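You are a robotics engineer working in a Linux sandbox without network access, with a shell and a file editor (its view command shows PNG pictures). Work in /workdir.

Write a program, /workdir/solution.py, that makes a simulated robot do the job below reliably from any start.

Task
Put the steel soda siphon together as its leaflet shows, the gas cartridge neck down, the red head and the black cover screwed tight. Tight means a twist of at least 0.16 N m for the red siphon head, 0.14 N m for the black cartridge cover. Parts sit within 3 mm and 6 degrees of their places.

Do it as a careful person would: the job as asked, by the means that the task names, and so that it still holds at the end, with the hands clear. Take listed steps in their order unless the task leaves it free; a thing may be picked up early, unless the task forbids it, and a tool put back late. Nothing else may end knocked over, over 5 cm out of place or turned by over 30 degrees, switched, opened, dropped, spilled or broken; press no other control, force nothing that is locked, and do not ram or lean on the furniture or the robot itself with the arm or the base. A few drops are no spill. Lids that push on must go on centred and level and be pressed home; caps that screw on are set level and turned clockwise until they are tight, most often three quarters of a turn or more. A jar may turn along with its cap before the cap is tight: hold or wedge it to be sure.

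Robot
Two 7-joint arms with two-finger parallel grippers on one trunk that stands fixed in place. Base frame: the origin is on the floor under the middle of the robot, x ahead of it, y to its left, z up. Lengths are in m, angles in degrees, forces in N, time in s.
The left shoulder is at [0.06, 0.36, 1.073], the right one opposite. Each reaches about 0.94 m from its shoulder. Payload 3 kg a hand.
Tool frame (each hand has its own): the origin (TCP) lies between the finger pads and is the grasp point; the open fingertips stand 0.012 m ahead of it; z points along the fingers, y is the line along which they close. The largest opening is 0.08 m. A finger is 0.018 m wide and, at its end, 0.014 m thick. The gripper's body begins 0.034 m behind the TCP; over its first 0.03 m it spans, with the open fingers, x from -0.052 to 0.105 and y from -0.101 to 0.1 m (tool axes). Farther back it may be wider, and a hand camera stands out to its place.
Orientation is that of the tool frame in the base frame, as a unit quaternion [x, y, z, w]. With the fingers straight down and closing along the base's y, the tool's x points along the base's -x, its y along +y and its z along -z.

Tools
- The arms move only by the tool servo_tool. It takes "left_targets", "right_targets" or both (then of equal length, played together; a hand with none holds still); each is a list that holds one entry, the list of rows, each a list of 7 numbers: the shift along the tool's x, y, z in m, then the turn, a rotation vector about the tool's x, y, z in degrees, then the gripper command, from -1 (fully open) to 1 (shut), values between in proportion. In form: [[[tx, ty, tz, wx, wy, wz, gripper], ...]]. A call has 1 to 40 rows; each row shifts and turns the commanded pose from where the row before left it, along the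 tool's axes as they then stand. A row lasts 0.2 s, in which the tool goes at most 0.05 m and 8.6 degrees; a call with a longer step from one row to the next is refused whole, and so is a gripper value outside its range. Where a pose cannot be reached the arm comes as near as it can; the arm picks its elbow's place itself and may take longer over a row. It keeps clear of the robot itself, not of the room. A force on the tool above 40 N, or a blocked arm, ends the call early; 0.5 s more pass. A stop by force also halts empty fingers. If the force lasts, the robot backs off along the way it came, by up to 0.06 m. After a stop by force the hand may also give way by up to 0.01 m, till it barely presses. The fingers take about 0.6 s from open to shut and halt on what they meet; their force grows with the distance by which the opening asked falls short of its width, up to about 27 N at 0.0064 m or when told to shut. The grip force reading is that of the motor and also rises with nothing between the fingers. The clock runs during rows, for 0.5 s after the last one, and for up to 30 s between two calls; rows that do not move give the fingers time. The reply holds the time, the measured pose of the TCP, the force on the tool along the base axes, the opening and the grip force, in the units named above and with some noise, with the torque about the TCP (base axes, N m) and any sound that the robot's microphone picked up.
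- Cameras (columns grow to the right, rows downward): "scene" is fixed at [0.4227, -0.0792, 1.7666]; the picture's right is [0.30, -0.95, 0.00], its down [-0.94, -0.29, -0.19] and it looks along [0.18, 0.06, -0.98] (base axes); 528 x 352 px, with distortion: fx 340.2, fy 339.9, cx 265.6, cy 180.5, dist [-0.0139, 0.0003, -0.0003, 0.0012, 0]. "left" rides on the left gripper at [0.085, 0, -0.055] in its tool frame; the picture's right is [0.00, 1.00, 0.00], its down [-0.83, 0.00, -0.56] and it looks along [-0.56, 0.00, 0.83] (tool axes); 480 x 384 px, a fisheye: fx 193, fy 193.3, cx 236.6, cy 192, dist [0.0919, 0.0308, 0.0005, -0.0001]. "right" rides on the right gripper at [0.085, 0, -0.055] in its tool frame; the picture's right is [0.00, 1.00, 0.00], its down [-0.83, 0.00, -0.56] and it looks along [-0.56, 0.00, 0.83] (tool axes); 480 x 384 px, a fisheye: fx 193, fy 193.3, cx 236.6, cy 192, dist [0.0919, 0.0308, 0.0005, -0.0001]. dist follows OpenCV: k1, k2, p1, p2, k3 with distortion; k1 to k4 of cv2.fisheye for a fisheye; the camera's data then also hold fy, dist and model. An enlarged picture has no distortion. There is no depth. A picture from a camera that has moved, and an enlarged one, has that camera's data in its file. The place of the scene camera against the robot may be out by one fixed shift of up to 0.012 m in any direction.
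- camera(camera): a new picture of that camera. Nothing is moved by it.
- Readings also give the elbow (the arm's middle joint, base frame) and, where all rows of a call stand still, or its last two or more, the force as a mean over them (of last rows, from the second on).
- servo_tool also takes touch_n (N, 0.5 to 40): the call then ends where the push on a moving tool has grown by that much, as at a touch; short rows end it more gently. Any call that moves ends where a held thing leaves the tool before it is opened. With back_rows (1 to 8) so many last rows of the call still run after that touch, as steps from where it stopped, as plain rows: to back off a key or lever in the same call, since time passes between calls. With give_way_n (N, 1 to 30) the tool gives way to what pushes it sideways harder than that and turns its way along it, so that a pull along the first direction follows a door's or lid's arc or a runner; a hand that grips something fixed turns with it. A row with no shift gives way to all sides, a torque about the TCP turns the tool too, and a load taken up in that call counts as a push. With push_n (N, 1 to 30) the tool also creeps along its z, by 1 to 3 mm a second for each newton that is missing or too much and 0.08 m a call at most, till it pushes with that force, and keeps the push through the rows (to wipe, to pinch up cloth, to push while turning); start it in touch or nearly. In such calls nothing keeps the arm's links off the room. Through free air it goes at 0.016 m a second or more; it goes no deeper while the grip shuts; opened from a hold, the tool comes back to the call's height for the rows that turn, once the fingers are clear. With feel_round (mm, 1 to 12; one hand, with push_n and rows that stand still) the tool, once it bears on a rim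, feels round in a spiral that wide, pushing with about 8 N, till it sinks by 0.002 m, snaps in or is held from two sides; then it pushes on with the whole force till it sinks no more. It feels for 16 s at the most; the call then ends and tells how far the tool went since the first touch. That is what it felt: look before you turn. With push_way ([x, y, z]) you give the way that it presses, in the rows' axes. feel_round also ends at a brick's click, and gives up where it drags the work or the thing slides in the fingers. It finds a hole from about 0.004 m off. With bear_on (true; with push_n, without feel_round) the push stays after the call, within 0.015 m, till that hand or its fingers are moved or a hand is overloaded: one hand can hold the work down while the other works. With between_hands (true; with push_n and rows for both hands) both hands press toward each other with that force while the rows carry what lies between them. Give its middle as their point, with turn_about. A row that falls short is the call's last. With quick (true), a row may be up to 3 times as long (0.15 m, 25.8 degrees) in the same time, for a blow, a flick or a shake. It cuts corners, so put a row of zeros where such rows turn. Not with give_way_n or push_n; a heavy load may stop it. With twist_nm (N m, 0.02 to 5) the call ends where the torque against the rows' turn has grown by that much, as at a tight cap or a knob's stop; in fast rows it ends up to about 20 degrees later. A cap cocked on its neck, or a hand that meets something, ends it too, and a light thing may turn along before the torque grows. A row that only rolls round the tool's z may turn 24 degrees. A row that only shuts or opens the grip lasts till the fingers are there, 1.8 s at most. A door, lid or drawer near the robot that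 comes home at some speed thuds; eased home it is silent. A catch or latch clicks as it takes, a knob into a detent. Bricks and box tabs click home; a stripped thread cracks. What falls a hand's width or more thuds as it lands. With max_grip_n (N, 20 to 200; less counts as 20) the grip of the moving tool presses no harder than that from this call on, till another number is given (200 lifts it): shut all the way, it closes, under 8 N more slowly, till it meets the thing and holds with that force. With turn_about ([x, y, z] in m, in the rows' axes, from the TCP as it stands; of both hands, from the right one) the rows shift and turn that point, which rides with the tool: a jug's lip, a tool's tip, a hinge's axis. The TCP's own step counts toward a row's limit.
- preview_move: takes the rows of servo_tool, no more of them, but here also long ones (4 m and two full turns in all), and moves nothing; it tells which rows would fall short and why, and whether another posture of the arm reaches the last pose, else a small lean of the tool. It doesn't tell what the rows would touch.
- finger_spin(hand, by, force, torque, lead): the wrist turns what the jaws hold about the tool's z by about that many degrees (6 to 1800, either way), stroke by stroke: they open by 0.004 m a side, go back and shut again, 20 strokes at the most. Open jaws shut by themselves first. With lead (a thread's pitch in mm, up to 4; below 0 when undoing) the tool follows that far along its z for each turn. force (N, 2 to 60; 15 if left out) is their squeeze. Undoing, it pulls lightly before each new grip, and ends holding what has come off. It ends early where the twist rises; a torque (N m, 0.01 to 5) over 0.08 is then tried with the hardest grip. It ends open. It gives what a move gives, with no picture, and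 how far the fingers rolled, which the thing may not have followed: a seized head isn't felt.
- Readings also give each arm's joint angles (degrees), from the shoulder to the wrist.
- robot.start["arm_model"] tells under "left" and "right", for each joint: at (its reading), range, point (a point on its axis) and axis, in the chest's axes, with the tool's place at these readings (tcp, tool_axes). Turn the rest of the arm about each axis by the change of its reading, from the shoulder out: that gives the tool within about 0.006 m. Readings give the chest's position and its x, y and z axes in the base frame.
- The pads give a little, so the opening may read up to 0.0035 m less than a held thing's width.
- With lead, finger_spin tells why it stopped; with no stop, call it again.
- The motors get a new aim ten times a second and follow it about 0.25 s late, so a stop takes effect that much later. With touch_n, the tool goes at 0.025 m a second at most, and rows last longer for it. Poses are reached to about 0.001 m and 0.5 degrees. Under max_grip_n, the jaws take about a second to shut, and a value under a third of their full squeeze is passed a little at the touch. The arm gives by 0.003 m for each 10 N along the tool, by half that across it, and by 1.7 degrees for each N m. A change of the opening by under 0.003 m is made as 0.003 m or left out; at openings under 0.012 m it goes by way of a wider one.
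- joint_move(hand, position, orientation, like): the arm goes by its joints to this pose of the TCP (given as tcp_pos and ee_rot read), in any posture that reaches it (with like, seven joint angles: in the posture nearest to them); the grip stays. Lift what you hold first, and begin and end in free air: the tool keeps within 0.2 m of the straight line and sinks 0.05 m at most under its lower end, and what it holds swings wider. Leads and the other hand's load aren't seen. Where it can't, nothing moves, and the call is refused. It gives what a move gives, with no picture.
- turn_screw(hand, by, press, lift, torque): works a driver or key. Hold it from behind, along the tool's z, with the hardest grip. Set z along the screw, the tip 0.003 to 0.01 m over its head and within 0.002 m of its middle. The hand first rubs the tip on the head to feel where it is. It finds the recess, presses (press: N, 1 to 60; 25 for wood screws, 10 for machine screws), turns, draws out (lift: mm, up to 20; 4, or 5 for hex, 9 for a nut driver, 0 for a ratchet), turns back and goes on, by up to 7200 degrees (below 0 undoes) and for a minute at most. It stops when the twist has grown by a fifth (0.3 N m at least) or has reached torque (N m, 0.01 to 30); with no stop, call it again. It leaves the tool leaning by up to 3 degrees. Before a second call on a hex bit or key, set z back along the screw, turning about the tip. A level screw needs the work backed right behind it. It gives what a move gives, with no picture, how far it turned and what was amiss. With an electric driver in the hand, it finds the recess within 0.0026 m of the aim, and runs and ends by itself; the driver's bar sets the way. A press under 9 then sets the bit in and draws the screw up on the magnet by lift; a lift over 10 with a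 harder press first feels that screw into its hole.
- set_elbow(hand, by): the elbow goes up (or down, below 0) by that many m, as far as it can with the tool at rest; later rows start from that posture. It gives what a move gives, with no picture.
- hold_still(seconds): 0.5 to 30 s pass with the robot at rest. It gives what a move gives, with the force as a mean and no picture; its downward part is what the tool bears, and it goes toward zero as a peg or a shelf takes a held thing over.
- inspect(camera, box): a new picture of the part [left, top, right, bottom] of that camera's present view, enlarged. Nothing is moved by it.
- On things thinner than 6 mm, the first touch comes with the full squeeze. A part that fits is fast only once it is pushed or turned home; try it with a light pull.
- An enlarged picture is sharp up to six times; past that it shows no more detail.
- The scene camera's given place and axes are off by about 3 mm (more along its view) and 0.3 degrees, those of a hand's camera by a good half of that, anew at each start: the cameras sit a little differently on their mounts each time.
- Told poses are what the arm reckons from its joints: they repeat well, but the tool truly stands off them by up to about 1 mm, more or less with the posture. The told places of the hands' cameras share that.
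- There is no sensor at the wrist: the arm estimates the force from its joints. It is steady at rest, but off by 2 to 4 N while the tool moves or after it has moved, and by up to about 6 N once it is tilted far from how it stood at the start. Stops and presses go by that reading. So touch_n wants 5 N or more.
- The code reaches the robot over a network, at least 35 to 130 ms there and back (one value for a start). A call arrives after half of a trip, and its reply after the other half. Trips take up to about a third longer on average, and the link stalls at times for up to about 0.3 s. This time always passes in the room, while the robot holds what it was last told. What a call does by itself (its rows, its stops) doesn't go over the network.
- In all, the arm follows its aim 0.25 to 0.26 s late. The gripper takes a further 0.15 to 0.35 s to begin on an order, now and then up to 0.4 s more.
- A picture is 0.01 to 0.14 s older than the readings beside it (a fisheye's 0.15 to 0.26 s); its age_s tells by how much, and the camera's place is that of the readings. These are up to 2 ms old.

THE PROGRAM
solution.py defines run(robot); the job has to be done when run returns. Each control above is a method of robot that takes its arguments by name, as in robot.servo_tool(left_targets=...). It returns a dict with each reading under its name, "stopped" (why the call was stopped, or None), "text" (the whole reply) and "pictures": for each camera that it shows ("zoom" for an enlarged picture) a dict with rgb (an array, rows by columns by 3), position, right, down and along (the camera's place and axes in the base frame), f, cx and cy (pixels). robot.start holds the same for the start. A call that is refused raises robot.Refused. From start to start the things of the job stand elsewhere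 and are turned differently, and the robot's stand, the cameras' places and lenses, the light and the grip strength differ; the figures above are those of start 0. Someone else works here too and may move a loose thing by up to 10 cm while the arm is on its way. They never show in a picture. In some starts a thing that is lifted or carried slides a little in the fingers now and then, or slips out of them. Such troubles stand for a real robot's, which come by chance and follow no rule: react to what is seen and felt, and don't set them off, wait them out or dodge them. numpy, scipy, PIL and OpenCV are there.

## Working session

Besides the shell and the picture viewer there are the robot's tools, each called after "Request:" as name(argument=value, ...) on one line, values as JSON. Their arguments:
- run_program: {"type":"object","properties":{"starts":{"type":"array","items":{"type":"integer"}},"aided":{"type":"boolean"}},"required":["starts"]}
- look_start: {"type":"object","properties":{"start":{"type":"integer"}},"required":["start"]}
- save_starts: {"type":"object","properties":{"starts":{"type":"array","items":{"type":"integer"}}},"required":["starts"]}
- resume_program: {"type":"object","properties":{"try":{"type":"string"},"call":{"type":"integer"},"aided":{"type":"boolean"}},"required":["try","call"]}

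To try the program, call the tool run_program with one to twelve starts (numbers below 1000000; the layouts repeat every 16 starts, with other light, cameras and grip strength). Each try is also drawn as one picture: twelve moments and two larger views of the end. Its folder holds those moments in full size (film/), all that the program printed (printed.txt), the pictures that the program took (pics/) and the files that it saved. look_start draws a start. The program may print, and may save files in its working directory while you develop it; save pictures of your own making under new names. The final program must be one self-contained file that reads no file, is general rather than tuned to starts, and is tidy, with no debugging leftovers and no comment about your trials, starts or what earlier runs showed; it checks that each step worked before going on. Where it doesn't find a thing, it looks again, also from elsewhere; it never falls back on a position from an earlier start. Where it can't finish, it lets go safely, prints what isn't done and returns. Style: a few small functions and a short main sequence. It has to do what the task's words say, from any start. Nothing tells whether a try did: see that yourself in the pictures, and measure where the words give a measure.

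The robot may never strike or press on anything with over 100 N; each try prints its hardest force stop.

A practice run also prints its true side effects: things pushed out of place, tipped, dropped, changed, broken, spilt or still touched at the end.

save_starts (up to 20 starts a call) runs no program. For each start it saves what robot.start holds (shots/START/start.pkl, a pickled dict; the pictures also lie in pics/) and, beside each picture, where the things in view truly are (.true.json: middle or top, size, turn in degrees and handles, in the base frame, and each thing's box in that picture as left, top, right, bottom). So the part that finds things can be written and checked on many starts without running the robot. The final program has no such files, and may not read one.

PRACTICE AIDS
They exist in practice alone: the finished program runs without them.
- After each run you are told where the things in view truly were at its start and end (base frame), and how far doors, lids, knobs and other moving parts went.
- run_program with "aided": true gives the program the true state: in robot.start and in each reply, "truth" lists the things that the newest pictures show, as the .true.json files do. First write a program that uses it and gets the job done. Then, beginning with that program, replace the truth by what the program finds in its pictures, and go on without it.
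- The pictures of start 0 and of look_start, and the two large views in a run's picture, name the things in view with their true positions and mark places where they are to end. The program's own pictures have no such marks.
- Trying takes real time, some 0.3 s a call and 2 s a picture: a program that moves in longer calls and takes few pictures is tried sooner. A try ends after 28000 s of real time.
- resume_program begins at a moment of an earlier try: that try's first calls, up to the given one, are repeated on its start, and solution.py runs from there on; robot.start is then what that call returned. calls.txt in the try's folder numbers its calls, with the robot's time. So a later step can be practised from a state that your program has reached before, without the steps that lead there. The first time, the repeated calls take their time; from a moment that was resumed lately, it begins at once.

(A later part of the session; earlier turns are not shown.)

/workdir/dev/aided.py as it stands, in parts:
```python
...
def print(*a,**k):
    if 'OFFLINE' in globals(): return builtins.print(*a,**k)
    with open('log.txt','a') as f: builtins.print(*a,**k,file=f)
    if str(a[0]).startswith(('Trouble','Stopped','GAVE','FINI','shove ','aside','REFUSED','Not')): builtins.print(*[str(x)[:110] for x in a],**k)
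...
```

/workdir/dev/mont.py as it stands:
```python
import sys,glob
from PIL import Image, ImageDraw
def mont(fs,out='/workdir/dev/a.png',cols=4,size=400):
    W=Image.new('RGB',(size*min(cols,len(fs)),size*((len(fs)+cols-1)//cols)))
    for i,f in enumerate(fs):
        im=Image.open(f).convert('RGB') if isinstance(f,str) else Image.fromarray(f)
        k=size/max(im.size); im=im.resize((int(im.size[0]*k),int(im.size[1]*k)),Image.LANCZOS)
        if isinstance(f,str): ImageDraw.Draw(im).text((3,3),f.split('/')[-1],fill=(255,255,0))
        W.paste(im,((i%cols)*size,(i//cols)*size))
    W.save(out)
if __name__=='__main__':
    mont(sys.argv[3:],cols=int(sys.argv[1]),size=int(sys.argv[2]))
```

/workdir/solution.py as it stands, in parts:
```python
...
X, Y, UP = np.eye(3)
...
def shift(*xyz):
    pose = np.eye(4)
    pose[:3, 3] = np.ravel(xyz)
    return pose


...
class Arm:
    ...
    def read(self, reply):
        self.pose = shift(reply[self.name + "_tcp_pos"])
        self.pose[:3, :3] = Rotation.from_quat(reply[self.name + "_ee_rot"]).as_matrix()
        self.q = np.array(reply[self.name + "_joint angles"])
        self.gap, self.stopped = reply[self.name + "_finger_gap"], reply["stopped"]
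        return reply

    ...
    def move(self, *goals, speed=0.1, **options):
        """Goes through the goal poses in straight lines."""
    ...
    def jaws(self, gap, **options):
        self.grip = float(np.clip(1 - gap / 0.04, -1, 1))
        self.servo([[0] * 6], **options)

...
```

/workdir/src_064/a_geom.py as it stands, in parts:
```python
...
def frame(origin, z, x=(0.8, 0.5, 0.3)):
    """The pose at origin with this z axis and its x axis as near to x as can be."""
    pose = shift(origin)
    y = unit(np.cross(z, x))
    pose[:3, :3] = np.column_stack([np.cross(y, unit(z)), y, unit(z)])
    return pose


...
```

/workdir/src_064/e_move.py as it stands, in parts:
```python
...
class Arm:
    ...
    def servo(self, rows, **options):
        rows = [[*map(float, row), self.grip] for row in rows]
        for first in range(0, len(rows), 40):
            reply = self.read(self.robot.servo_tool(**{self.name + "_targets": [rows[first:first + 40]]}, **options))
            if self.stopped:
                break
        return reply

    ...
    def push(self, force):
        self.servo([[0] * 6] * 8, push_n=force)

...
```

```bash
cd /workdir && awk '$2>790 && $2<1100' runs/065_start131/calls.txt | awk '{printf "%s:%s:%s ", $1,$2,substr($4,1,5)}'; echo; ls runs/065_start131/pics | tail -130 | tr '\n' ' '; cat runs/065_start131/printed.txt; cat dev/mkr.sh; cat dev/r11.py; cat src/d_arm.py src/e_move.py
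```

```text
494:791.2:joint 495:792.6:joint 496:794.0:joint 497:796.2:servo 498:797.3:hold_ 499:797.3:inspe 500:799.6:servo 501:800.8:servo 502:801.9:hold_ 503:801.9:inspe 504:803.2:servo 505:805.7:servo 506:808.3:servo 507:809.5:servo 508:811.2:servo 509:813.0:servo 510:815.0:joint 511:815.8:servo 512:816.5:servo 513:819.5:servo 514:820.5:hold_ 515:820.6:inspe 516:823.7:servo 517:824.8:servo 518:827.0:servo 519:833.5:servo 520:835.7:servo 521:836.8:servo 522:839.0:servo 523:842.3:servo 524:843.4:hold_ 525:843.5:inspe 526:847.3:servo 527:849.7:servo 528:851.9:servo 529:858.1:servo 530:860.2:servo 531:861.9:servo 532:864.1:servo 533:867.5:servo 534:868.5:hold_ 535:868.6:inspe 536:872.4:servo 537:874.1:servo 538:876.2:servo 539:882.8:servo 540:885.0:servo 541:886.1:servo 542:888.3:servo 543:891.6:servo 544:892.7:hold_ 545:892.8:inspe 546:896.6:servo 547:898.3:servo 548:900.5:servo 549:906.6:servo 550:908.8:servo 551:909.9:servo 552:912.1:servo 553:915.5:servo 554:916.5:hold_ 555:916.6:inspe 556:917.8:hold_ 557:917.9:inspe 558:919.4:hold_ 559:920.5:hold_ 560:922.2:joint 561:923.8:joint 562:925.7:servo 563:926.8:hold_ 564:926.9:camer 565:928.5:joint 566:929.3:servo 567:930.4:hold_ 568:930.4:camer 569:932.0:joint 570:933.6:joint 571:934.4:servo 572:935.4:hold_ 573:935.5:camer 574:937.3:joint 575:938.9:joint 576:939.6:servo 577:940.7:hold_ 578:940.7:camer 579:942.3:hold_ 580:943.4:hold_ 581:945.2:joint 582:947.8:joint 583:949.4:servo 584:950.4:hold_ 585:950.5:camer 586:952.5:joint 587:954.5:joint 588:956.5:joint 589:958.5:joint 590:959.3:servo 591:960.4:hold_ 592:960.4:camer 593:962.2:joint 594:963.9:joint 595:965.7:joint 596:966.4:servo 597:967.5:hold_ 598:967.5:camer 599:969.7:joint 600:971.8:joint 601:972.6:servo 602:973.6:hold_ 603:973.8:camer 604:975.4:hold_ 605:976.4:hold_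 606:978.0:joint 607:978.7:servo 608:979.8:hold_ 609:979.8:camer 610:981.4:joint 611:982.1:servo 612:983.2:hold_ 613:983.2:camer 614:985.3:joint 615:987.3:joint 616:989.3:joint 617:990.0:servo 618:991.1:hold_ 619:991.2:camer 620:993.2:joint 621:995.2:joint 622:997.1:joint 623:997.9:servo 624:998.9:hold_ 625:999.0:camer 626:1001.5:joint 627:1003.5:joint 628:1005.7:joint 629:1006.8:hold_ 630:1006.8:inspe 631:1007.9:hold_ 632:1008.0:inspe 633:1010.2:hold_ 634:1011.3:hold_ 635:1013.0:joint 636:1014.7:joint 637:1016.4:joint 638:1017.2:servo 639:1018.2:hold_ 640:1018.3:camer 641:1019.9:joint 642:1020.6:servo 643:1021.7:hold_ 644:1021.8:camer 645:1023.9:joint 646:1026.0:joint 647:1026.8:servo 648:1027.8:hold_ 649:1027.9:camer 650:1029.9:joint 651:1032.0:joint 652:1032.7:servo 653:1033.8:hold_ 654:1033.9:camer 655:1035.4:hold_ 656:1035.5:inspe 657:1036.6:hold_ 658:1036.6:inspe 659:1038.8:hold_ 660:1039.8:hold_ 661:1041.2:joint 662:1042.0:servo 663:1043.1:hold_ 664:1043.1:camer 665:1044.5:joint 666:1045.2:servo 667:1046.3:hold_ 668:1046.3:camer 669:1048.2:joint 670:1050.0:joint 671:1050.8:servo 672:1051.8:hold_ 673:1051.9:camer 674:1053.6:joint 675:1055.3:joint 676:1056.1:servo 677:1057.1:hold_ 678:1057.2:camer 679:1058.8:hold_ 680:1059.8:hold_ 681:1061.4:joint 682:1062.9:joint 683:1063.7:servo 684:1064.8:hold_ 685:1064.8:camer 686:1066.8:joint 687:1068.8:joint 688:1069.6:servo 689:1070.6:hold_ 690:1070.7:camer 691:1072.9:joint 692:1075.1:joint 693:1075.8:servo 694:1076.9:hold_ 695:1076.9:camer 696:1078.7:joint 697:1080.4:joint 698:1082.1:joint 699:1082.9:servo 700:1083.9:hold_ 701:1084.1:camer 702:1085.7:hold_ 703:1086.8:hold_ 704:1088.3:joint 705:1089.0:servo 706:1090.1:hold_ 707:1090.2:camer 708:1091.7:joint 709:1092.5:servo 710:1093.5:hold_ 711:1093.6:camer 712:1095.6:joint 713:1097.6:joint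 714:1099.6:joint 
578_zoom.json 578_zoom.png 588_zoom.json 588_zoom.png 599_zoom.json 599_zoom.png 609_zoom.json 609_zoom.png 611_zoom.json 611_zoom.png 618_left.json 618_left.png 623_right.json 623_right.png 628_left.json 628_left.png 633_right.json 633_right.png 640_left.json 640_left.png 647_right.json 647_right.png 653_left.json 653_left.png 658_right.json 658_right.png 665_right.json 665_right.png 669_left.json 669_left.png 675_right.json 675_right.png 681_left.json 681_left.png 686_zoom.json 686_zoom.png 688_zoom.json 688_zoom.png 696_right.json 696_right.png 700_left.json 700_left.png 705_right.json 705_right.png 711_left.json 711_left.png 713_zoom.json 713_zoom.png 715_zoom.json 715_zoom.png 721_right.json 721_right.png 725_left.json 725_left.png 730_right.json 730_right.png 735_left.json 735_left.png 742_right.json 742_right.png 747_left.json 747_left.png 752_right.json 752_right.png 758_left.json 758_left.png 765_right.json 765_right.png 769_left.json 769_left.png 775_right.json 775_right.png 781_left.json 781_left.png 787_right.json 787_right.png 791_left.json 791_left.png 796_right.json 796_right.png 801_left.json 801_left.png 803_zoom.json 803_zoom.png 805_zoom.json 805_zoom.png 811_right.json 811_right.png 815_left.json 815_left.png 821_right.json 821_right.png 826_left.json 826_left.png 833_right.json 833_right.png 838_left.json 838_left.png 843_right.json 843_right.png 849_left.json 849_left.png 855_right.json 855_right.png 859_left.json 859_left.png 865_right.json 865_right.png 872_left.json 872_left.png 878_right.json 878_right.png 882_left.json 882_left.png 887_right.json 887_right.png 892_left.json 892_left.png 894_zoom.json 894_zoom.png 896_zoom.json 896_zoom.png 902_right.json 902_right.png 906_left.json 906_left.png 911_right.json 911_right.png 916_left.json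 916_left.png Trouble: stopped in row 6 (left hand): the held thing left the tool; the commanded pose is now the measured one
Trouble: the siphon is not where it was
Trouble: the flask is not to be seen
Trouble: the flask is not to be seen
Trouble: the flask is not to be seen
Trouble: the flask is not to be seen
Trouble: the flask is not to be seen
Trouble: the flask is not to be seen
Trouble: the flask is not to be seen
Trouble: the flask is not to be seen
Trouble: the flask is not to be seen
Trouble: the flask is not to be seen
Trouble: the flask is not to be seen
Trouble: the flask is not to be seen
Trouble: the flask is not to be seen
Stopped: the flask is not to be seen
Not done: the black cover is not in its place
#!/bin/bash
# mkr.sh run tag script
cd /workdir; cat src/[a-h]_*.py dev/aided.py > solution.py
python3 - "$1" "$2" >> solution.py <<'P'
import sys,pickle,glob,base64,zlib
s=pickle.load(open(glob.glob(f'/workdir/runs/{sys.argv[1]}*/states.pkl')[0],'rb'))[sys.argv[2]]
s['tag']=sys.argv[2]
print('STATE=',base64.b64encode(zlib.compress(pickle.dumps(s)))); print('call',s['n'],file=sys.stderr)
P
cat "$3" >> solution.py
def run(robot):
    job=restore(robot)
    try:
        while job.to_do:
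            job.persist(job.mount); job.persist(job.put_back); finished(job,job.world.mounted[-1])
    except Trouble as e: print('Stopped',e)
    job.leave(); print("FINISHED",len(job.to_do)); dump()

# ---------------------------------------------------------------- collisions and reach

def clearances(room, spheres):
    """For each set of spheres (x, y, z, r), the least gap to each thing in the room; wide gaps only roughly."""
    centres = spheres[..., :3].mean(-2)
    reach = (np.linalg.norm(spheres[..., :3] - centres[..., None, :], axis=-1) + spheres[..., 3]).max(-1)
    gaps = np.stack([block.distance(centres) - reach for block in room])
    for block, gap in zip(room, gaps):
        near = spheres[gap < 0.04]
        gap[gap < 0.04] = (block.distance(near[..., :3]) - near[..., 3]).min(-1)
    return np.moveaxis(gaps, 0, -1)


def crowding(room, spheres):
    """A cost for each set of spheres that grows as they near the room's things, without end where they touch."""
    gaps = clearances(room, spheres)
    return np.where(gaps > 0, np.exp(-np.maximum(gaps, 0) / 0.01), np.inf).sum(-1)


def carried(pose, spheres):
    centres = apply(pose, spheres[:, :3])
    return np.concatenate([centres, np.broadcast_to(spheres[:, 3:], centres[..., :1].shape)], -1)


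def fill(low, high, radius, margin=0.0):
    """Spheres that fill a box given in mm."""
    ticks = [np.linspace(a + radius, b - radius, int((b - a) / (1.6 * radius) + 0.8)) for a, b in zip(low, high)]
    return np.array([[*p, radius + margin] for p in itertools.product(*ticks)]) / 1000


PALM = np.vstack([fill((-22, -103, -112), (22, 103, -34), 13, 3),
                  fill((-52, -17, -84), (-28, 17, -44), 10, 4),
                  fill((72, -19, -86), (112, 19, -47), 13, 4),
                  fill((22, -12, -100), (80, 12, -68), 12, 4),
                  fill((-30, -100, -160), (30, 100, -105), 27, 4)])
FINGER = np.vstack([fill((-9, 0, -5), (9, 15, 12.5), 3.6), fill((-11, 10, -34), (11, 27, -5), 7)])


def hand_spheres(gap, held=None):
    finger = FINGER + [0, gap / 2, 0, 0]
    load = [carried(held.pose, held.part.spheres())] if held else []
    return np.vstack([PALM, finger, finger * [1, -1, 1, 1], *load])


class Chain:
    """The kinematics of one arm, for many postures at once."""
    REST = np.array([25, 15, 0, 100, 0, 70, -45])
    SEEDS = np.array([[25, 20, 0, 90, roll, 70, spin] for roll in (0, 100, -100) for spin in (-150, -45, 60)], float)
    FOREARM = np.array([[0, 0, 60], [0, 75, 62], [60, 85, 48], [120, 80, 48], [180, 40, 68], [250, 0, 72],
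                        [320, 0, 75]]) / 1000   # spheres: how far behind and beside the wrist, and their radius

    def __init__(self, model, chest):
        self.at, self.axes = np.array(model["at"]), unit(np.array(model["axis"]))
        self.points = np.array(model["point"]) + chest
        self.low, self.high = np.array(model["range"]).T
        self.tool = frame(model["tcp"] + chest, *np.array(model["tool_axes"])[[2, 0]])
        self.inward = -np.sign(self.points[0, 1])

    def links(self, q):
        """The joints' points and axes and the tool's pose for each row of joint angles."""
        pose, points, axes = np.tile(np.eye(4), (len(q), 1, 1)), [], []
        for point, axis, turned in zip(self.points, self.axes, np.radians(q - self.at).T[..., None, None]):
            skew = np.cross(np.eye(3), axis)
            points.append(pose[:, :3, :3] @ point + pose[:, :3, 3])
            axes.append(pose[:, :3, :3] @ axis)
            pose[:, :3, :3] = pose[:, :3, :3] @ (np.eye(3) + np.sin(turned) * skew + (1 - np.cos(turned)) * skew @ skew)
            pose[:, :3, 3] = points[-1] - pose[:, :3, :3] @ point
        return np.stack(points, 1), np.stack(axes, 1), pose @ self.tool

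    def spheres(self, q):
        """Spheres round the elbow, the forearm and the wrist."""
        points, axes, tool = self.links(q)
        wrist, side = points[:, 5], self.inward * axes[:, 5]
        back = axes[:, 4] * np.sign(np.sum(axes[:, 4] * (points[:, 3] - wrist), 1, keepdims=True))
        spheres = [(wrist + b * back + s * side, r) for b, s, r in self.FOREARM]
        spheres += [(tool[:, :3, 3] - z * tool[:, :3, 2], 0.054) for z in (0.145, 0.19, 0.25)]
        spheres += [((wrist + tool[:, :3, 3] - 0.19 * tool[:, :3, 2]) / 2, 0.06), (points[:, 3], 0.11)]
        return np.stack([np.column_stack([c, np.full(len(q), r)]) for c, r in spheres], 1)

    def solve(self, goals, q, rounds, ease=0.0):
        """Joint angles near q for the goal poses, and which of them are reached."""
        for left in range(rounds, -1, -1):
            points, axes, tool = self.links(q)
            twist = Rotation.from_matrix(goals[:, :3, :3] @ np.swapaxes(tool[:, :3, :3], 1, 2)).as_rotvec()
            miss = np.hstack([goals[:, :3, 3] - tool[:, :3, 3], 0.25 * twist])[..., None]
            if not left:
                return q, np.linalg.norm(miss, axis=(1, 2)) < 0.001
            moves = np.concatenate([np.cross(axes, tool[:, None, :3, 3] - points), 0.25 * axes], 2)
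            jacobian = np.swapaxes(moves, 1, 2)
            away = np.exp((self.low - q) / 15) - np.exp((q - self.high) / 15) + (self.REST - q) / 400
            drift = ease * (left > 5) * away[..., None]
            step = drift + moves @ np.linalg.solve(jacobian @ moves + 3e-4 * np.eye(6), miss - jacobian @ drift)
            step = np.degrees(step[..., 0])
            q = np.clip(q + step / np.maximum(1, np.abs(step).max(1, keepdims=True) / 25), self.low + 5, self.high - 5)

    def strain(self, q):
        """How near postures come to a joint's end, a stretched arm or a straight wrist."""
        ends = np.exp((self.low - q) / 10) + np.exp((q - self.high) / 10)
        return (3 * ends.sum(-1) + 2 * np.exp((27 - q[..., 3]) / 10) + 2 * np.exp(-(q[..., 5] / 18) ** 2)
                + 0.2 * np.mean(((q - self.REST) / 60) ** 2, -1))

    def follow(self, ways, hand, room, seeds=SEEDS):
        """For each way (a row of tool poses): the best joint angles along it, and their cost."""
        cost = np.zeros(len(ways))
        for k in np.argsort(ways[0, :, 2, 3]):
            cost[cost < np.inf] = np.maximum(cost[cost < np.inf], crowding(room, carried(ways[cost < np.inf, k], hand)))
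        which = np.repeat(np.flatnonzero(cost < np.inf), len(seeds))
        best, paths = np.full(len(ways), np.inf), np.zeros((*ways.shape[:2], 7))
        if len(which):
            q, good = self.solve(ways[which, 0], np.resize(seeds, (len(which), 7)), 30, 0.4)
            which, path = which[good], q[good, None]
        for k in range(1, ways.shape[1]):
            if len(which):
                q, good = self.solve(ways[which, k], path[:, -1], 6)
                good &= np.abs(q - path[:, -1]).max(1) < 35
                which, path = which[good], np.concatenate([path, q[:, None]], 1)[good]
        if len(which):
            more = crowding(room, self.spheres(path.reshape(-1, 7))).reshape(path.shape[:2]) + self.strain(path)
            for way, total, angles in zip(which, cost[which] + more.max(1), path):
                if total < best[way]:
                    best[way], paths[way] = total, angles
        return paths, best

    def route(self, start, goal, hand, room):
        """Postures to pass from start to goal, joined by clear straight lines in joint space."""
        def gaps(q):
            return clearances(room, np.concatenate([carried(self.links(q)[2], hand), self.spheres(q)], 1))

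        def clear(a, b):
            q = np.linspace(a, b, int(np.abs(a - b).max() / 2.5) + 3)
            wanted = np.minimum(at_ends, 0) - 0.003 + 0.0005 * np.abs(q[:, None] - ends).max(2, keepdims=True)
            return (gaps(q) > np.minimum(wanted.min(1), 0.02)).all()

        def raised(q, by):
            pose = self.links(q[None])[2]
            return self.solve(shift(by * (UP + 0.4 * unit(self.points[0] - pose[0, :3, 3]))) @ pose, q[None], 12)[0][0]

        ends = np.array([start, goal])
        at_ends = gaps(ends)
        for up, down in sorted(itertools.product((0, 0.06, 0.12, 0.2, 0.3), repeat=2), key=sum):
            a, b = raised(start, up), raised(goal, down)
            drawn_in = np.append(self.REST[:6] - [0, 35, 0, 0, 0, 0], b[6])
            for via in ([], [raised((a + b) / 2, 0.15)], [drawn_in]):
                stops = [start, a, *via, b, goal]
                if all(map(clear, stops, stops[1:])):
                    return [q for p, q in zip(stops, stops[1:]) if np.abs(p - q).max() > 0.5]
        raise Trouble("no clear way for the arm")


# ---------------------------------------------------------------- one arm

class Arm:
    """One arm with its hand and camera."""

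    def __init__(self, robot, name):
        self.robot, self.name = robot, name
        self.chain = Chain(robot.start["arm_model"][name], np.array(robot.start["chest position"]))
        self.lens = View(robot.start["pictures"][name])
        self.grip, self.held, self.offset = -1.0, None, np.zeros(3)
        self.other = None
        self.read(robot.start)
        rest = frame((0.42, -0.44 * self.chain.inward, 1.14), -UP, -X)
        self.rest = self.chain.solve(rest[None], self.q[None], 30, 0.4)[0][0]

    def read(self, reply):
        self.pose = shift(reply[self.name + "_tcp_pos"])
        self.pose[:3, :3] = Rotation.from_quat(reply[self.name + "_ee_rot"]).as_matrix()
        self.q = np.array(reply[self.name + "_joint angles"])
        self.gap, self.stopped = reply[self.name + "_finger_gap"], reply["stopped"]
        self.reply = reply  #DEV
        return reply

    def away_from(self, q):
        return np.abs(self.chain.links(q[None])[2][0] - self.pose).max() > 0.03

    def spheres(self):
        return hand_spheres(self.gap, self.held)

    def blocks(self, q):
        """This arm in posture q, as an obstacle to the other."""
        hand = Block(self.chain.links(q[None])[2][0] @ shift(0, 0, -0.06), (0, 0, 0.075), 0.115)
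        return [hand] + [Block(shift(s[:3]), (0, 0, s[3]), s[3]) for s in self.chain.spheres(q[None])[0]]

    def servo(self, rows, **options):
        rows = [[*map(float, row), self.grip] for row in rows]
        for first in range(0, len(rows), 40):
            reply = self.read(self.robot.servo_tool(**{self.name + "_targets": [rows[first:first + 40]]}, **options))
            if self.stopped:
                break
        return reply

    def move(self, *goals, speed=0.1, **options):
        """Goes through the goal poses in straight lines."""
        rows = []
        for start, goal in zip((self.pose, *goals), goals):
            step = inverse(start) @ goal
            twist = Rotation.from_matrix(step[:3, :3]).as_rotvec(degrees=True)
            n = int(max(np.linalg.norm(step[:3, 3]) / (0.2 * speed), np.linalg.norm(twist) / 7)) + 1
            rows += [[*step[:3, 3] @ turn(twist, k / n)[:3, :3] / n, *twist / n] for k in range(n)]
        self.servo(rows, **options)
        if self.stopped and not options:
            raise Trouble(self.stopped)

    def jaws(self, gap, **options):
        self.grip = float(np.clip(1 - gap / 0.04, -1, 1))
        self.servo([[0] * 6], **options)

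    def travel(self, q, room):
        """Goes by the joints to the posture q, round everything in the room; with a load, in short slow legs."""
        stops = [self.q, *self.chain.route(self.q, q, self.spheres(), room)]
        for a, b in zip(stops, stops[1:]):
            far = length(self.chain.links(np.linspace(a, b, 20))[2][:, :3, 3]) if self.held else 0
            legs = np.linspace(a, b, int(max(np.abs(b - a).max() / 60, far / 0.04)) + 2)
            for start, end in zip(legs, legs[1:]):
                poses = self.chain.links(np.linspace(start, end, 13)[1:])[2]
                try:
                    self.read(self.robot.joint_move(
                        hand=self.name, position=poses[-1, :3, 3].tolist(), like=end.tolist(),
                        orientation=Rotation.from_matrix(poses[-1, :3, :3]).as_quat().tolist()))
                except self.robot.Refused:
                    print("REFUSED", start.round(), end.round(), poses[-1, :3, 3])  #DEV
                    self.move(*poses)
                if self.stopped:
                    raise Trouble(self.stopped)

    def look(self, points, margin=0.012):
        """An enlarged picture of the points and what is near them."""
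        self.read(self.robot.hold_still(seconds=0.5))
        near = points[:, None] + margin * np.vstack([np.eye(3), -np.eye(3)])
        pixels = self.lens.project(apply(self.lens.tool @ inverse(self.pose), near.reshape(-1, 3)))
        middle = np.clip((pixels.min(0) + pixels.max(0)) / 2, 30, (450, 354))
        half = np.clip(np.ptp(pixels, axis=0).max() / 2, 25, 125)
        box = np.clip([middle - half, middle + half], 0, (480, 384)).astype(int).ravel().tolist()
        return View(self.robot.inspect(camera=self.name, box=box)["pictures"]["zoom"], self.offset, self.gap)

    def spans(self, width):
        return min(0.6 * width, width - 0.0045) < self.gap < width + 0.003

    def load(self, tool):
        return [Thing(self.held.part, tool @ self.held.pose)] if self.held else []

    def aligned(self, goal):
        """The tool pose nearest to the present one that has the held part's axis and lower end at the goal."""
        now = self.pose @ self.held.pose
        return frame(goal[:3, 3], goal[:3, 2], now[:3, 0]) @ inverse(self.held.pose)

    def push(self, force):
        self.servo([[0] * 6] * 8, push_n=force)

    def spare_turn(self):
        """How far the wrist may still turn, clockwise and anticlockwise."""
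        spare = np.array([self.chain.high[6] - self.q[6], self.q[6] - self.chain.low[6]])
        return spare if self.chain.axes[6] @ self.chain.tool[:3, 2] > 0 else spare[::-1]

    def calibrate(self):
        """Finds how the camera sits on the hand from a picture of the open fingers."""
        view = self.look(apply(self.pose, Fingers().edges(None, None)[0]), 0.005)
        view.shade = []
        (fingers,), support = fit(view, [Thing(Fingers(), view.tool)], view.tool, (2, 2, 2, 0.01, 0.01, 0.01))
        if support > 0.4:
            self.offset -= (inverse(view.tool) @ fingers.pose)[:3, 3]
        print("calibrated", self.name, self.offset * 1000, round(support, 2))  #DEV
```

```bash
cd /workdir/runs/065_start131/pics && ls *.png | tr '\n' ' ' | cut -c1-2500; cd /workdir; python3 dev/mont.py 3 420 runs/065_start131/pics/{588_zoom,599_zoom,609_zoom,611_zoom,618_left,628_left}.png
```

```text
000_left.png 000_right.png 000_scene.png 002_zoom.png 004_zoom.png 009_right.png 013_left.png 021_right.png 028_left.png 030_zoom.png 032_zoom.png 035_zoom.png 037_zoom.png 039_zoom.png 041_zoom.png 044_zoom.png 046_zoom.png 052_zoom.png 054_zoom.png 057_zoom.png 059_zoom.png 061_zoom.png 063_zoom.png 066_zoom.png 068_zoom.png 077_zoom.png 091_zoom.png 099_zoom.png 109_zoom.png 114_zoom.png 125_zoom.png 140_zoom.png 147_zoom.png 158_zoom.png 163_zoom.png 175_zoom.png 192_zoom.png 199_zoom.png 206_zoom.png 210_zoom.png 222_zoom.png 238_zoom.png 245_zoom.png 257_zoom.png 262_zoom.png 274_zoom.png 285_zoom.png 296_zoom.png 307_zoom.png 318_zoom.png 329_zoom.png 340_zoom.png 350_zoom.png 361_zoom.png 370_zoom.png 384_zoom.png 391_zoom.png 400_zoom.png 404_zoom.png 413_zoom.png 428_zoom.png 443_zoom.png 449_zoom.png 455_zoom.png 459_zoom.png 471_zoom.png 487_zoom.png 503_left.png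 508_right.png 513_left.png 519_right.png 521_zoom.png 523_zoom.png 525_zoom.png 527_zoom.png 535_zoom.png 541_zoom.png 551_zoom.png 555_zoom.png 567_zoom.png 578_zoom.png 588_zoom.png 599_zoom.png 609_zoom.png 611_zoom.png 618_left.png 623_right.png 628_left.png 633_right.png 640_left.png 647_right.png 653_left.png 658_right.png 665_right.png 669_left.png 675_right.png 681_left.png 686_zoom.png 688_zoom.png 696_right.png 700_left.png 705_right.png 711_left.png 713_zoom.png 715_zoom.png 721_right.png 725_left.png 730_right.png 735_left.png 742_right.png 747_left.png 752_right.png 758_left.png 765_right.png 769_left.png 775_right.png 781_left.png 787_right.png 791_left.png 796_right.png 801_left.png 803_zoom.png 805_zoom.png 811_right.png 815_left.png 821_right.png 826_left.png 833_right.png 838_left.png 843_right.png 849_left.png 855_right.png 859_left.png 865_right.png 872_left.png 878_right.png 882_left.png 887_right.png 892_left.png 894_zoom.png 896_zoom.png 902_right.png 906_left.png 911_right.png 916_left.png 
```

View /workdir/dev/a.png

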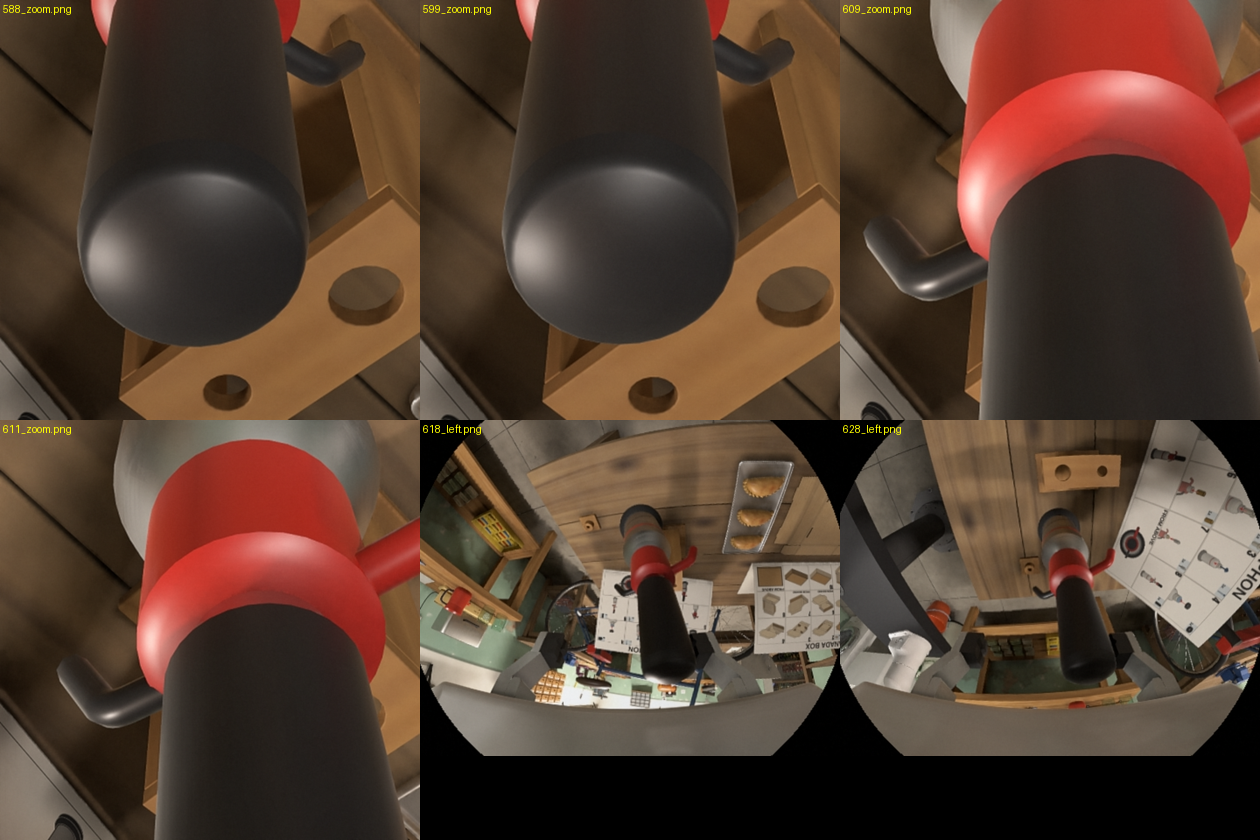

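```bash
cd /workdir; cp solution.py dev/final_065.py; cp -r src src_065; cat dev/aided.py | head -70; cat > dev/r20.py <<'E'
def show(arm,tag):
    r=arm.reply; n=arm.name
    tr={t['name'][:12]:t.get('middle') for t in r.get('truth',[]) if 'flask' in t['name'] or 'cover' in t['name']}
    print(tag,np.round(arm.pose[:3,3],4),'gap',arm.gap,'gf',r[n+'_gripper_force'],'F',r[n+'_force'],'T',r[n+'_torque'],arm.stopped,tr)
def pic(arm,tag):
    arm.read(arm.robot.hold_still(seconds=0.5)); show(arm,tag+' still')
    arm.read(arm.robot.inspect(camera=arm.name,box=[140,130,340,330])); show(arm,tag)
class A(Arm):
    def __init__(s,robot,name):
        s.robot,s.name=robot,name; s.read(robot.start); s.held=None; s.grip=1.0
def run(robot):
    arm=A(robot,'left'); show(arm,'start'); pic(arm,'held')
    arm.jaws(0.05); show(arm,'opened'); pic(arm,'opened')
    p=arm.pose
    arm.move(shift(0.012*UP)@p,speed=0.05); pic(arm,'up12')
    arm.move(p,speed=0.05); pic(arm,'down')
    arm.jaws(0,max_grip_n=20); pic(arm,'regrip')
    arm.jaws(0.05); pic(arm,'opened')
    arm.move(shift(0.012*UP)@p,speed=0.05); pic(arm,'up12')
E
cat src/[a-h]_*.py | grep -v '#DEV' | sed 's/self.gap, self.stopped = reply/self.reply = reply; self.gap, self.stopped = reply/' > solution.py; cat dev/r20.py >> solution.py
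```

```text
# ---------------- DEV helpers
import pickle, time
np.set_printoptions(suppress=True,precision=2,linewidth=200)
NAMES={'steel siphon flask':FLASK,'white level sleeve':SLEEVE,'blue riser tube':TUBE,'siphon gasket':GASKET,'brass gas valve':VALVE,'gas cartridge':CARTRIDGE,'red siphon head':HEAD,'black cartridge cover':COVER}
def true_thing(t):
    part=NAMES[t['name']]; c=np.array(t['centre'])
    if t['tilt']<45: return Thing(part,shift(c-UP*part.length/2))
    a=heading(t['yaw']-90*(part is HEAD)); return Thing(part,frame(c-a*part.length/2,a,UP))
LOG=[]; VERBOSE=False
import builtins
def print(*a,**k):
    if 'OFFLINE' in globals(): return builtins.print(*a,**k)
    with open('log.txt','a') as f: builtins.print(*a,**k,file=f)
    if str(a[0]).startswith(('Trouble','Stopped','GAVE','FINI','shove ','aside','REFUSED','Not')): builtins.print(*[str(x)[:110] for x in a],**k)
_fit=fit
def fit(view,things,pivot,doubt,others=()):
    out,q=_fit(view,things,pivot,doubt,others)
    name=lambda ts:[(getattr(t.part,'name','fingers'),t.pose) for t in ts]
    LOG.append(dict(pic=view.lens,offset=(inverse(view.tool)@view.pose@inverse(CAMERA))[:3,3],shade=[tuple(b) for b in view.shade],things=name(things),pivot=pivot,doubt=doubt,others=name(others),out=name(out),support=q))
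    c=inverse(pivot)@out[0].pose@inverse(things[0].pose)@pivot
    if VERBOSE: print(f"    fit#{len(LOG)-1} {name(things)[-1][0]} x{len(things)} q={q:.2f}",np.round(c[:3,3]*1000,1),np.round(Rotation.from_matrix(c[:3,:3]).as_rotvec(degrees=True),1))
    return out,q
def dump(): pickle.dump(LOG,open('log.pkl','wb'))
BYNAME={p.name:p for p in [HOLDER,*NAMES.values()]}
class Proxy:
    def __init__(s,robot,start=None,n=0): s._r=robot; s.start=start or robot.start; s.Refused=robot.Refused; s.n=n; s.T={t['name']:t for t in s.start.get('truth',[])}; s.states={}
    def __getattr__(s,k):
        def call(**kw):
            s.n+=1; r=getattr(s._r,k)(**kw); s.last=r
            if r.get('stopped') and 'torque grew' not in r['stopped'] and 'as much as was asked' not in r['stopped']: print('STOP',s.n,k,r['stopped'][:200])
            if snd:=[l for l in r['text'].split('\n') if 'sound' in l.lower() or 'heard' in l.lower()]: print('SOUND',s.n,snd[0][:150])
            s.T.update({t['name']:t for t in r.get('truth',[]) or []})
            return r
        return call
def pack(job):
    w=job.world; pk=lambda t:t and (t.part.name,t.pose,t.width); c=w.clutter
    return dict(arms=[(a.offset,a.grip,pk(a.held)) for a in job.arms],places={p.name:q for p,q in w.places.items()},mounted=[p.name for p in w.mounted],clutter=(np.packbits(c.table),np.uint8(np.round(c.heights*900))) if isinstance(c,Clutter) else None,to_do=len(job.to_do),surveys=job.surveys,high=w.high,borrowed=w.borrowed)
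def unpack(job,s):
    un=lambda t:t and Hold(BYNAME[t[0]],t[1],t[2] if len(t)>2 else BYNAME[t[0]].width); w=job.world
    for a,(o,g,h) in zip(job.arms,s['arms']): a.offset,a.grip,a.held=o,g,un(h)
    w.places={BYNAME[n]:q for n,q in s['places'].items()}; w.mounted=[BYNAME[n] for n in s['mounted']]; job.surveys=s['surveys']; job.to_do=ORDER[7-s.get('to_do',7-len(s['mounted'])):]; w.high=s.get('high',0); w.borrowed=s.get('borrowed',np.zeros(3))
    if s['clutter']:
        c=w.clutter=Clutter.__new__(Clutter); c.heights=s['clutter'][1]/900; c.table=np.unpackbits(s['clutter'][0])[:c.heights.size].reshape(c.heights.shape)>0
        c.inland=ndimage.distance_transform_edt(c.table,CELL); c.gaps=ndimage.distance_transform_edt(np.arange(0.002, 0.4, 2 * CELL) > c.heights[::2, ::2, None], 2 * CELL)
def checkpoint(job,tag):
    r=job.robot
    st=dict(r.start); st['pictures']={k:dict(p,rgb=np.zeros((1,1,3),np.uint8)) for k,p in st['pictures'].items()}
    r.states[tag]=dict(pack(job),n=r.n,start=st,T=dict(r.T))
    pickle.dump(r.states,open('states.pkl','wb')); print(f'@{tag} call {r.n}')
def restore(robot):
    import base64,zlib
    s=pickle.loads(zlib.decompress(base64.b64decode(STATE)))
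    for k in ('left','right'): s['start']['pictures'][k]['rgb']=np.zeros((384,480,3),np.uint8)
    job=Job(Proxy(robot,s['start'],s['n'])); job.robot.T=s['T']; job.robot.tag=s['tag']
    r=job.robot.hold_still(seconds=0.5); unpack(job,s)
    for a in job.arms: a.read(r)
    return job
def errors(job):
    T=job.robot.T; out=''
    for n,p in NAMES.items():
        if n in T and p in job.world.places:
            t,f=true_thing(T[n]),Thing(p,job.world.places[p]); out+=f" {p.name[-5:]} {np.linalg.norm(middle(t)-middle(f))*1000:.0f}/{angle(t.pose[:3,2],f.pose[:3,2]):.0f}"
    if 'tube holder' in T: out+=f" holder {np.linalg.norm(job.world.places[HOLDER][:2,3]-T['tube holder']['centre'][:2])*1000:.0f}"
    return out
def surveyed(job,survey):
    pickle.dump([dict(pic=v.lens,offset=(inverse(v.tool)@v.pose@inverse(CAMERA))[:3,3]) for v in survey.views],open(f'survey{job.surveys}.pkl','wb'))
    print('SURVEY errors',errors(job)); checkpoint(job,f'survey{job.surveys}')
def tell(job,*parts):
```

Request:
resume_program(try="065_start131", call=550, aided=true)

```text
start 131: the program crashed; ended at 910 s after 2 calls; force stops 0; side effects: ss cover is still touched; picture: runs/066_start131/film.png
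truly, at the start (base frame, m): steel siphon flask middle [0.677, 0.096, 0.822], turned 23.0 degrees; white level sleeve middle [0.733, 0.208, 0.864], turned -89.0 degrees; blue riser tube middle [0.789, 0.209, 0.824], turned -89.0 degrees; siphon gasket middle [0.751, -0.095, 0.744], turned -176.0 degrees; brass gas valve middle [0.811, 0.074, 0.756], turned 162.0 degrees; gas cartridge middle [0.783, 0.025, 0.773], turned 71.0 degrees; red siphon head middle [0.547, 0.13, 0.76], turned -171.0 degrees; black cartridge cover middle [0.605, 0.236, 0.756], turned 65.0 degrees; empanada middle [0.597, 0.425, 0.759], turned -86.0 degrees; empanada middle [0.68, 0.425, 0.759], turned -93.0 degrees; baking tray middle [0.675, 0.425, 0.745], turned -90.0 degrees; empanada middle [0.763, 0.425, 0.759], turned -88.0 degrees; tube holder middle [0.761, 0.208, 0.81], turned -89.0 degrees; empanada box inner wall middle [0.675, 0.543, 0.741], turned to 0.0 degrees (shut 90.0, open 0.0); empanada box wall top middle [0.675, 0.568, 0.741], turned to -0.0 degrees (shut 90.0, open 0.0); empanada box left front ear middle [0.546, 0.592, 0.741], turned to -0.0 degrees (shut 90.0, open 0.0)
truly, at the end (base frame, m): steel siphon flask middle [0.693, 0.088, 0.823], turned -57.0 degrees; white level sleeve middle [0.692, 0.088, 0.889], turned 173.0 degrees; blue riser tube middle [0.692, 0.088, 0.858], turned 150.0 degrees; siphon gasket middle [0.692, 0.087, 0.92], turned 123.0 degrees; brass gas valve middle [0.693, 0.088, 0.952], turned 107.0 degrees; gas cartridge middle [0.693, 0.088, 0.981], turned 66.0 degrees; red siphon head middle [0.693, 0.085, 0.926], turned 102.0 degrees; black cartridge cover middle [0.692, 0.088, 0.985], turned 133.0 degrees; tube holder middle [0.761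, 0.208, 0.81], turned -89.0 degrees; cartridge holder middle [0.655, -0.015, 0.753], turned -90.0 degrees; soda siphon leaflet middle [1.005, 0.131, 0.873], turned -104.0 degrees; empanada middle [0.68, 0.425, 0.759], turned -93.0 degrees; empanada middle [0.763, 0.425, 0.759], turned -88.0 degrees; baking tray middle [0.675, 0.425, 0.745], turned -90.0 degrees; empanada middle [0.597, 0.425, 0.759], turned -86.0 degrees
truly, parts that move: empanada box inner wall turns from 90 (shut) to 0 (open) degrees: 0 at the start, 0 to 0 on the way, 0 at the end; empanada box wall top turns from 90 (shut) to 0 (open) degrees: -0 at the start, -0 to -0 on the way, -0 at the end; empanada box left front ear turns from 90 (shut) to 0 (open) degrees: -0 at the start, -0 to -0 on the way, -0 at the end; empanada box front wall turns from 90 (shut) to 0 (open) degrees: -0 at the start, -0 to -0 on the way, -0 at the end
start [0.6926 0.0878 1.009 ] gap 0.0316 gf 34.9 F [0.9, -0.7, 0.0] T [0.0, 0.03, 0.05] None {'steel siphon': None, 'black cartri': None}
held still [0.6926 0.0877 1.009 ] gap 0.0316 gf 34.8 F [0.9, -0.7, 0.1] T [0.01, 0.07, 0.04] None {'steel siphon': None, 'black cartri': None}
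Traceback (most recent call last):
  File "solution.py", line 1527, in run
    arm=A(robot,'left'); show(arm,'start'); pic(arm,'held')
                                            ~~~^^^^^^^^^^^^
  File "solution.py", line 1522, in pic
    arm.read(arm.robot.inspect(camera=arm.name,box=[140,130,340,330])); show(arm,tag)
    ~~~~~~~~^^^^^^^^^^^^^^^^^^^^^^^^^^^^^^^^^^^^^^^^^^^^^^^^^^^^^^^^^^
  File "solution.py", line 501, in read
    self.pose = shift(reply[self.name + "_tcp_pos"])
                      ~~~~~^^^^^^^^^^^^^^^^^^^^^^^^
KeyError: 'left_tcp_pos'
```

```bash
cd /workdir && cat > dev/r20.py <<'E'
def show(arm,tag,r2=None):
    r=arm.reply; n=arm.name
    tr={t['name'][:12]:t.get('centre') for t in (r2 or {}).get('truth',[]) if 'flask' in t['name'] or 'cover' in t['name']}
    print(tag,np.round(arm.pose[:3,3],4),'gap',arm.gap,'gf',r[n+'_gripper_force'],'F',r[n+'_force'],'T',r[n+'_torque'],arm.stopped,tr)
def pic(arm,tag):
    arm.read(arm.robot.hold_still(seconds=0.5))
    show(arm,tag,arm.robot.inspect(camera=arm.name,box=[140,130,340,330]))
class A(Arm):
    def __init__(s,robot,name):
        s.robot,s.name=robot,name; s.read(robot.start); s.held=None; s.grip=1.0
def run(robot):
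    arm=A(robot,'left'); show(arm,'start')
    arm.jaws(0.05); show(arm,'opened'); pic(arm,'opened')
    p=arm.pose
    arm.move(shift(0.012*UP)@p,speed=0.05); pic(arm,'up12')
    arm.move(p,speed=0.05); pic(arm,'down')
    arm.jaws(0,max_grip_n=20); pic(arm,'regrip')
    arm.jaws(0.05); pic(arm,'opened')
    arm.move(shift(0.012*UP)@p,speed=0.05); pic(arm,'up12')
E
cat > dev/mkx.sh <<'E'
#!/bin/bash
cd /workdir; cat src/[a-h]_*.py | grep -v '#DEV' | sed 's/self.gap, self.stopped = reply/self.reply = reply; self.gap, self.stopped = reply/' > solution.py; cat "$1" >> solution.py
E
chmod +x dev/mkx.sh; dev/mkx.sh dev/r20.py
```

```text
(no output)
```

Request:
resume_program(try="065_start131", call=550, aided=true)

```text
start 131: the program ran to its end; ended at 923 s after 18 calls; force stops 0; side effects: ss cover is still touched; picture: runs/067_start131/film.png
truly, at the start (base frame, m): steel siphon flask middle [0.677, 0.096, 0.822], turned 23.0 degrees; white level sleeve middle [0.733, 0.208, 0.864], turned -89.0 degrees; blue riser tube middle [0.789, 0.209, 0.824], turned -89.0 degrees; siphon gasket middle [0.751, -0.095, 0.744], turned -176.0 degrees; brass gas valve middle [0.811, 0.074, 0.756], turned 162.0 degrees; gas cartridge middle [0.783, 0.025, 0.773], turned 71.0 degrees; red siphon head middle [0.547, 0.13, 0.76], turned -171.0 degrees; black cartridge cover middle [0.605, 0.236, 0.756], turned 65.0 degrees; empanada middle [0.597, 0.425, 0.759], turned -86.0 degrees; empanada middle [0.68, 0.425, 0.759], turned -93.0 degrees; baking tray middle [0.675, 0.425, 0.745], turned -90.0 degrees; empanada middle [0.763, 0.425, 0.759], turned -88.0 degrees; tube holder middle [0.761, 0.208, 0.81], turned -89.0 degrees; empanada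 box inner wall middle [0.675, 0.543, 0.741], turned to 0.0 degrees (shut 90.0, open 0.0); empanada box wall top middle [0.675, 0.568, 0.741], turned to -0.0 degrees (shut 90.0, open 0.0); empanada box left front ear middle [0.546, 0.592, 0.741], turned to -0.0 degrees (shut 90.0, open 0.0)
truly, at the end (base frame, m): steel siphon flask middle [0.69, 0.081, 0.835], turned -57.0 degrees; red siphon head middle [0.689, 0.078, 0.938], turned 102.0 degrees; black cartridge cover middle [0.688, 0.08, 0.997], turned 133.0 degrees; tube holder middle [0.761, 0.208, 0.81], turned -89.0 degrees; cartridge holder middle [0.655, -0.015, 0.753], turned -90.0 degrees; soda siphon leaflet middle [1.005, 0.131, 0.873], turned -104.0 degrees; empanada middle [0.68, 0.425, 0.759], turned -93.0 degrees; empanada middle [0.763, 0.425, 0.759], turned -88.0 degrees; baking tray middle [0.675, 0.425, 0.745], turned -90.0 degrees; empanada middle [0.597, 0.425, 0.759], turned -86.0 degrees
truly, parts that move: empanada box inner wall turns from 90 (shut) to 0 (open) degrees: 0 at the start, 0 to 0 on the way, 0 at the end; empanada box wall top turns from 90 (shut) to 0 (open) degrees: -0 at the start, -0 to -0 on the way, -0 at the end; empanada box left front ear turns from 90 (shut) to 0 (open) degrees: -0 at the start, -0 to -0 on the way, -0 at the end
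start [0.6926 0.0878 1.009 ] gap 0.0316 gf 34.9 F [0.9, -0.7, 0.0] T [0.0, 0.03, 0.05] None {}
opened [0.693  0.0883 1.0095] gap 0.0493 gf 0.0 F [-0.1, 0.5, 1.3] T [0.12, -0.03, 0.02] None {}
opened [0.693  0.0883 1.0095] gap 0.0493 gf 0.1 F [0.0, 0.5, 1.4] T [0.11, -0.02, 0.02] None {'steel siphon': [0.692, 0.086, 0.824], 'black cartri': [0.689, 0.081, 0.986]}
up12 [0.6926 0.0888 1.0192] gap 0.0496 gf 0.1 F [-1.2, 0.1, -7.4] T [-0.02, -0.17, 0.12] None {'steel siphon': [0.69, 0.083, 0.833], 'black cartri': [0.688, 0.081, 0.995]}
down [0.693  0.0877 1.0096] gap 0.0496 gf 0.1 F [-1.5, -0.8, -5.3] T [0.2, -0.1, -0.08] None {'steel siphon': [0.69, 0.082, 0.823], 'black cartri': [0.689, 0.08, 0.985]}
regrip [0.6937 0.0875 1.0108] gap 0.0313 gf 17.4 F [-1.2, 0.0, -0.8] T [0.15, 0.0, -0.11] None {'steel siphon': [0.692, 0.088, 0.824], 'black cartri': [0.693, 0.088, 0.987]}
opened [0.6938 0.0876 1.0106] gap 0.0503 gf 0.0 F [-1.2, -0.2, -6.8] T [0.17, -0.09, -0.03] None {'steel siphon': [0.689, 0.081, 0.824], 'black cartri': [0.689, 0.079, 0.986]}
up12 [0.6925 0.0881 1.0216] gap 0.0503 gf 0.1 F [-0.8, -0.4, -7.7] T [-0.01, -0.04, 0.07] None {'steel siphon': [0.69, 0.081, 0.835], 'black cartri': [0.688, 0.08, 0.997]}
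```

```bash
cd /workdir && ls runs/067_start131/pics/; python3 dev/mont.py 3 420 $(ls runs/067_start131/pics/*zoom.png | tail -6)
```

```text
609_zoom.json
609_zoom.png
612_zoom.json
612_zoom.png
615_zoom.json
615_zoom.png
618_zoom.json
618_zoom.png
621_zoom.json
621_zoom.png
624_zoom.json
624_zoom.png
```

View /workdir/dev/a.png

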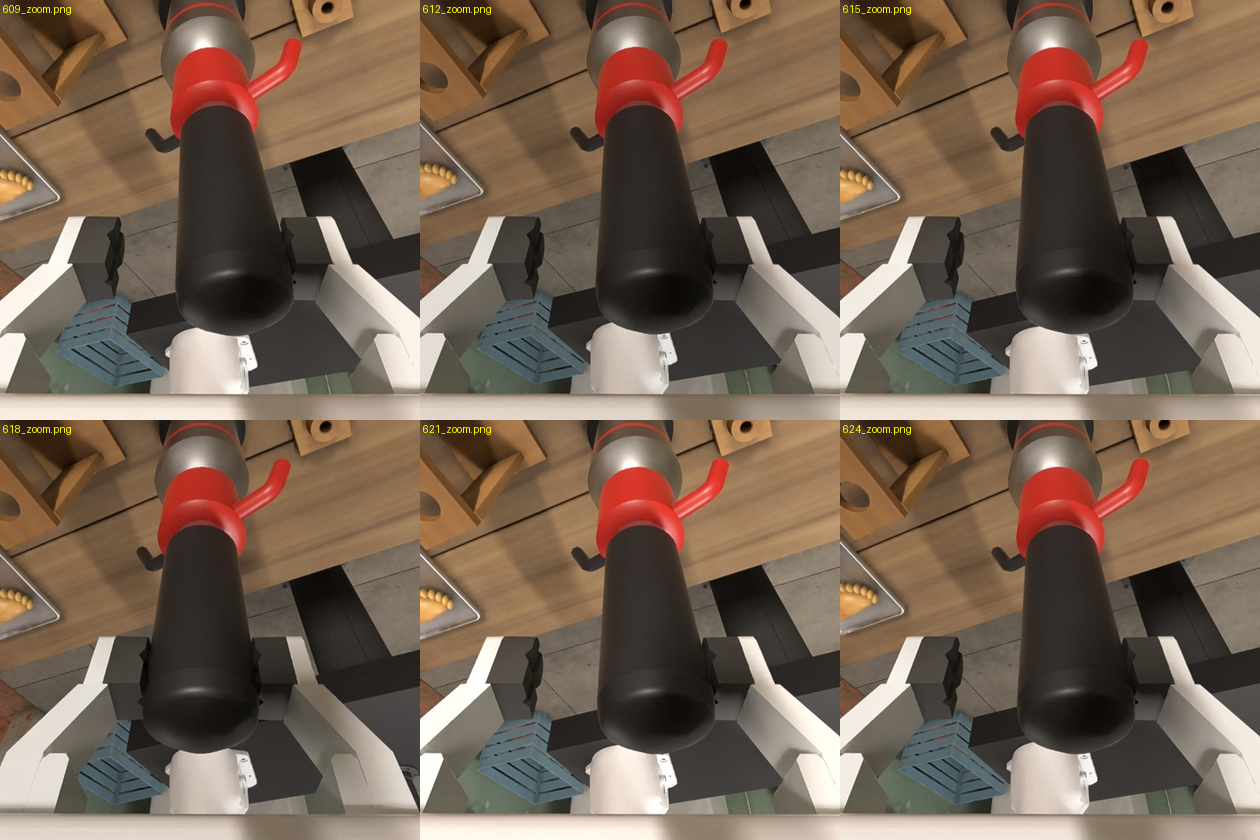

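```bash
cd /workdir && python3 - <<'E'
s=open('dev/r20.py').read()
s=s[:s.index('def run')]+'''def run(robot):
    arm=A(robot,'left'); show(arm,'start')
    arm.jaws(0.05); pic(arm,'opened')
    p=arm.pose
    def test(tag):
        q=arm.pose
        arm.move(shift(0.008*UP)@p,speed=0.05); pic(arm,tag+' up8')
        arm.move(p,speed=0.05)
    for f in (10,20,28):
        arm.push(f); pic(arm,f'push{f}')
        arm.move(p,speed=0.05); test(f'push{f}')
    arm.push(20); arm.servo([[0,0,0,0,0,-5]]*6,push_n=20); pic(arm,'roll-30'); p=frame(p[:3,3],p[:3,2],arm.pose[:3,0]); arm.move(p,speed=0.05); test('roll')
'''
open('dev/r20.py','w').write(s)
E
dev/mkx.sh dev/r20.py
```

```text
(no output)
```

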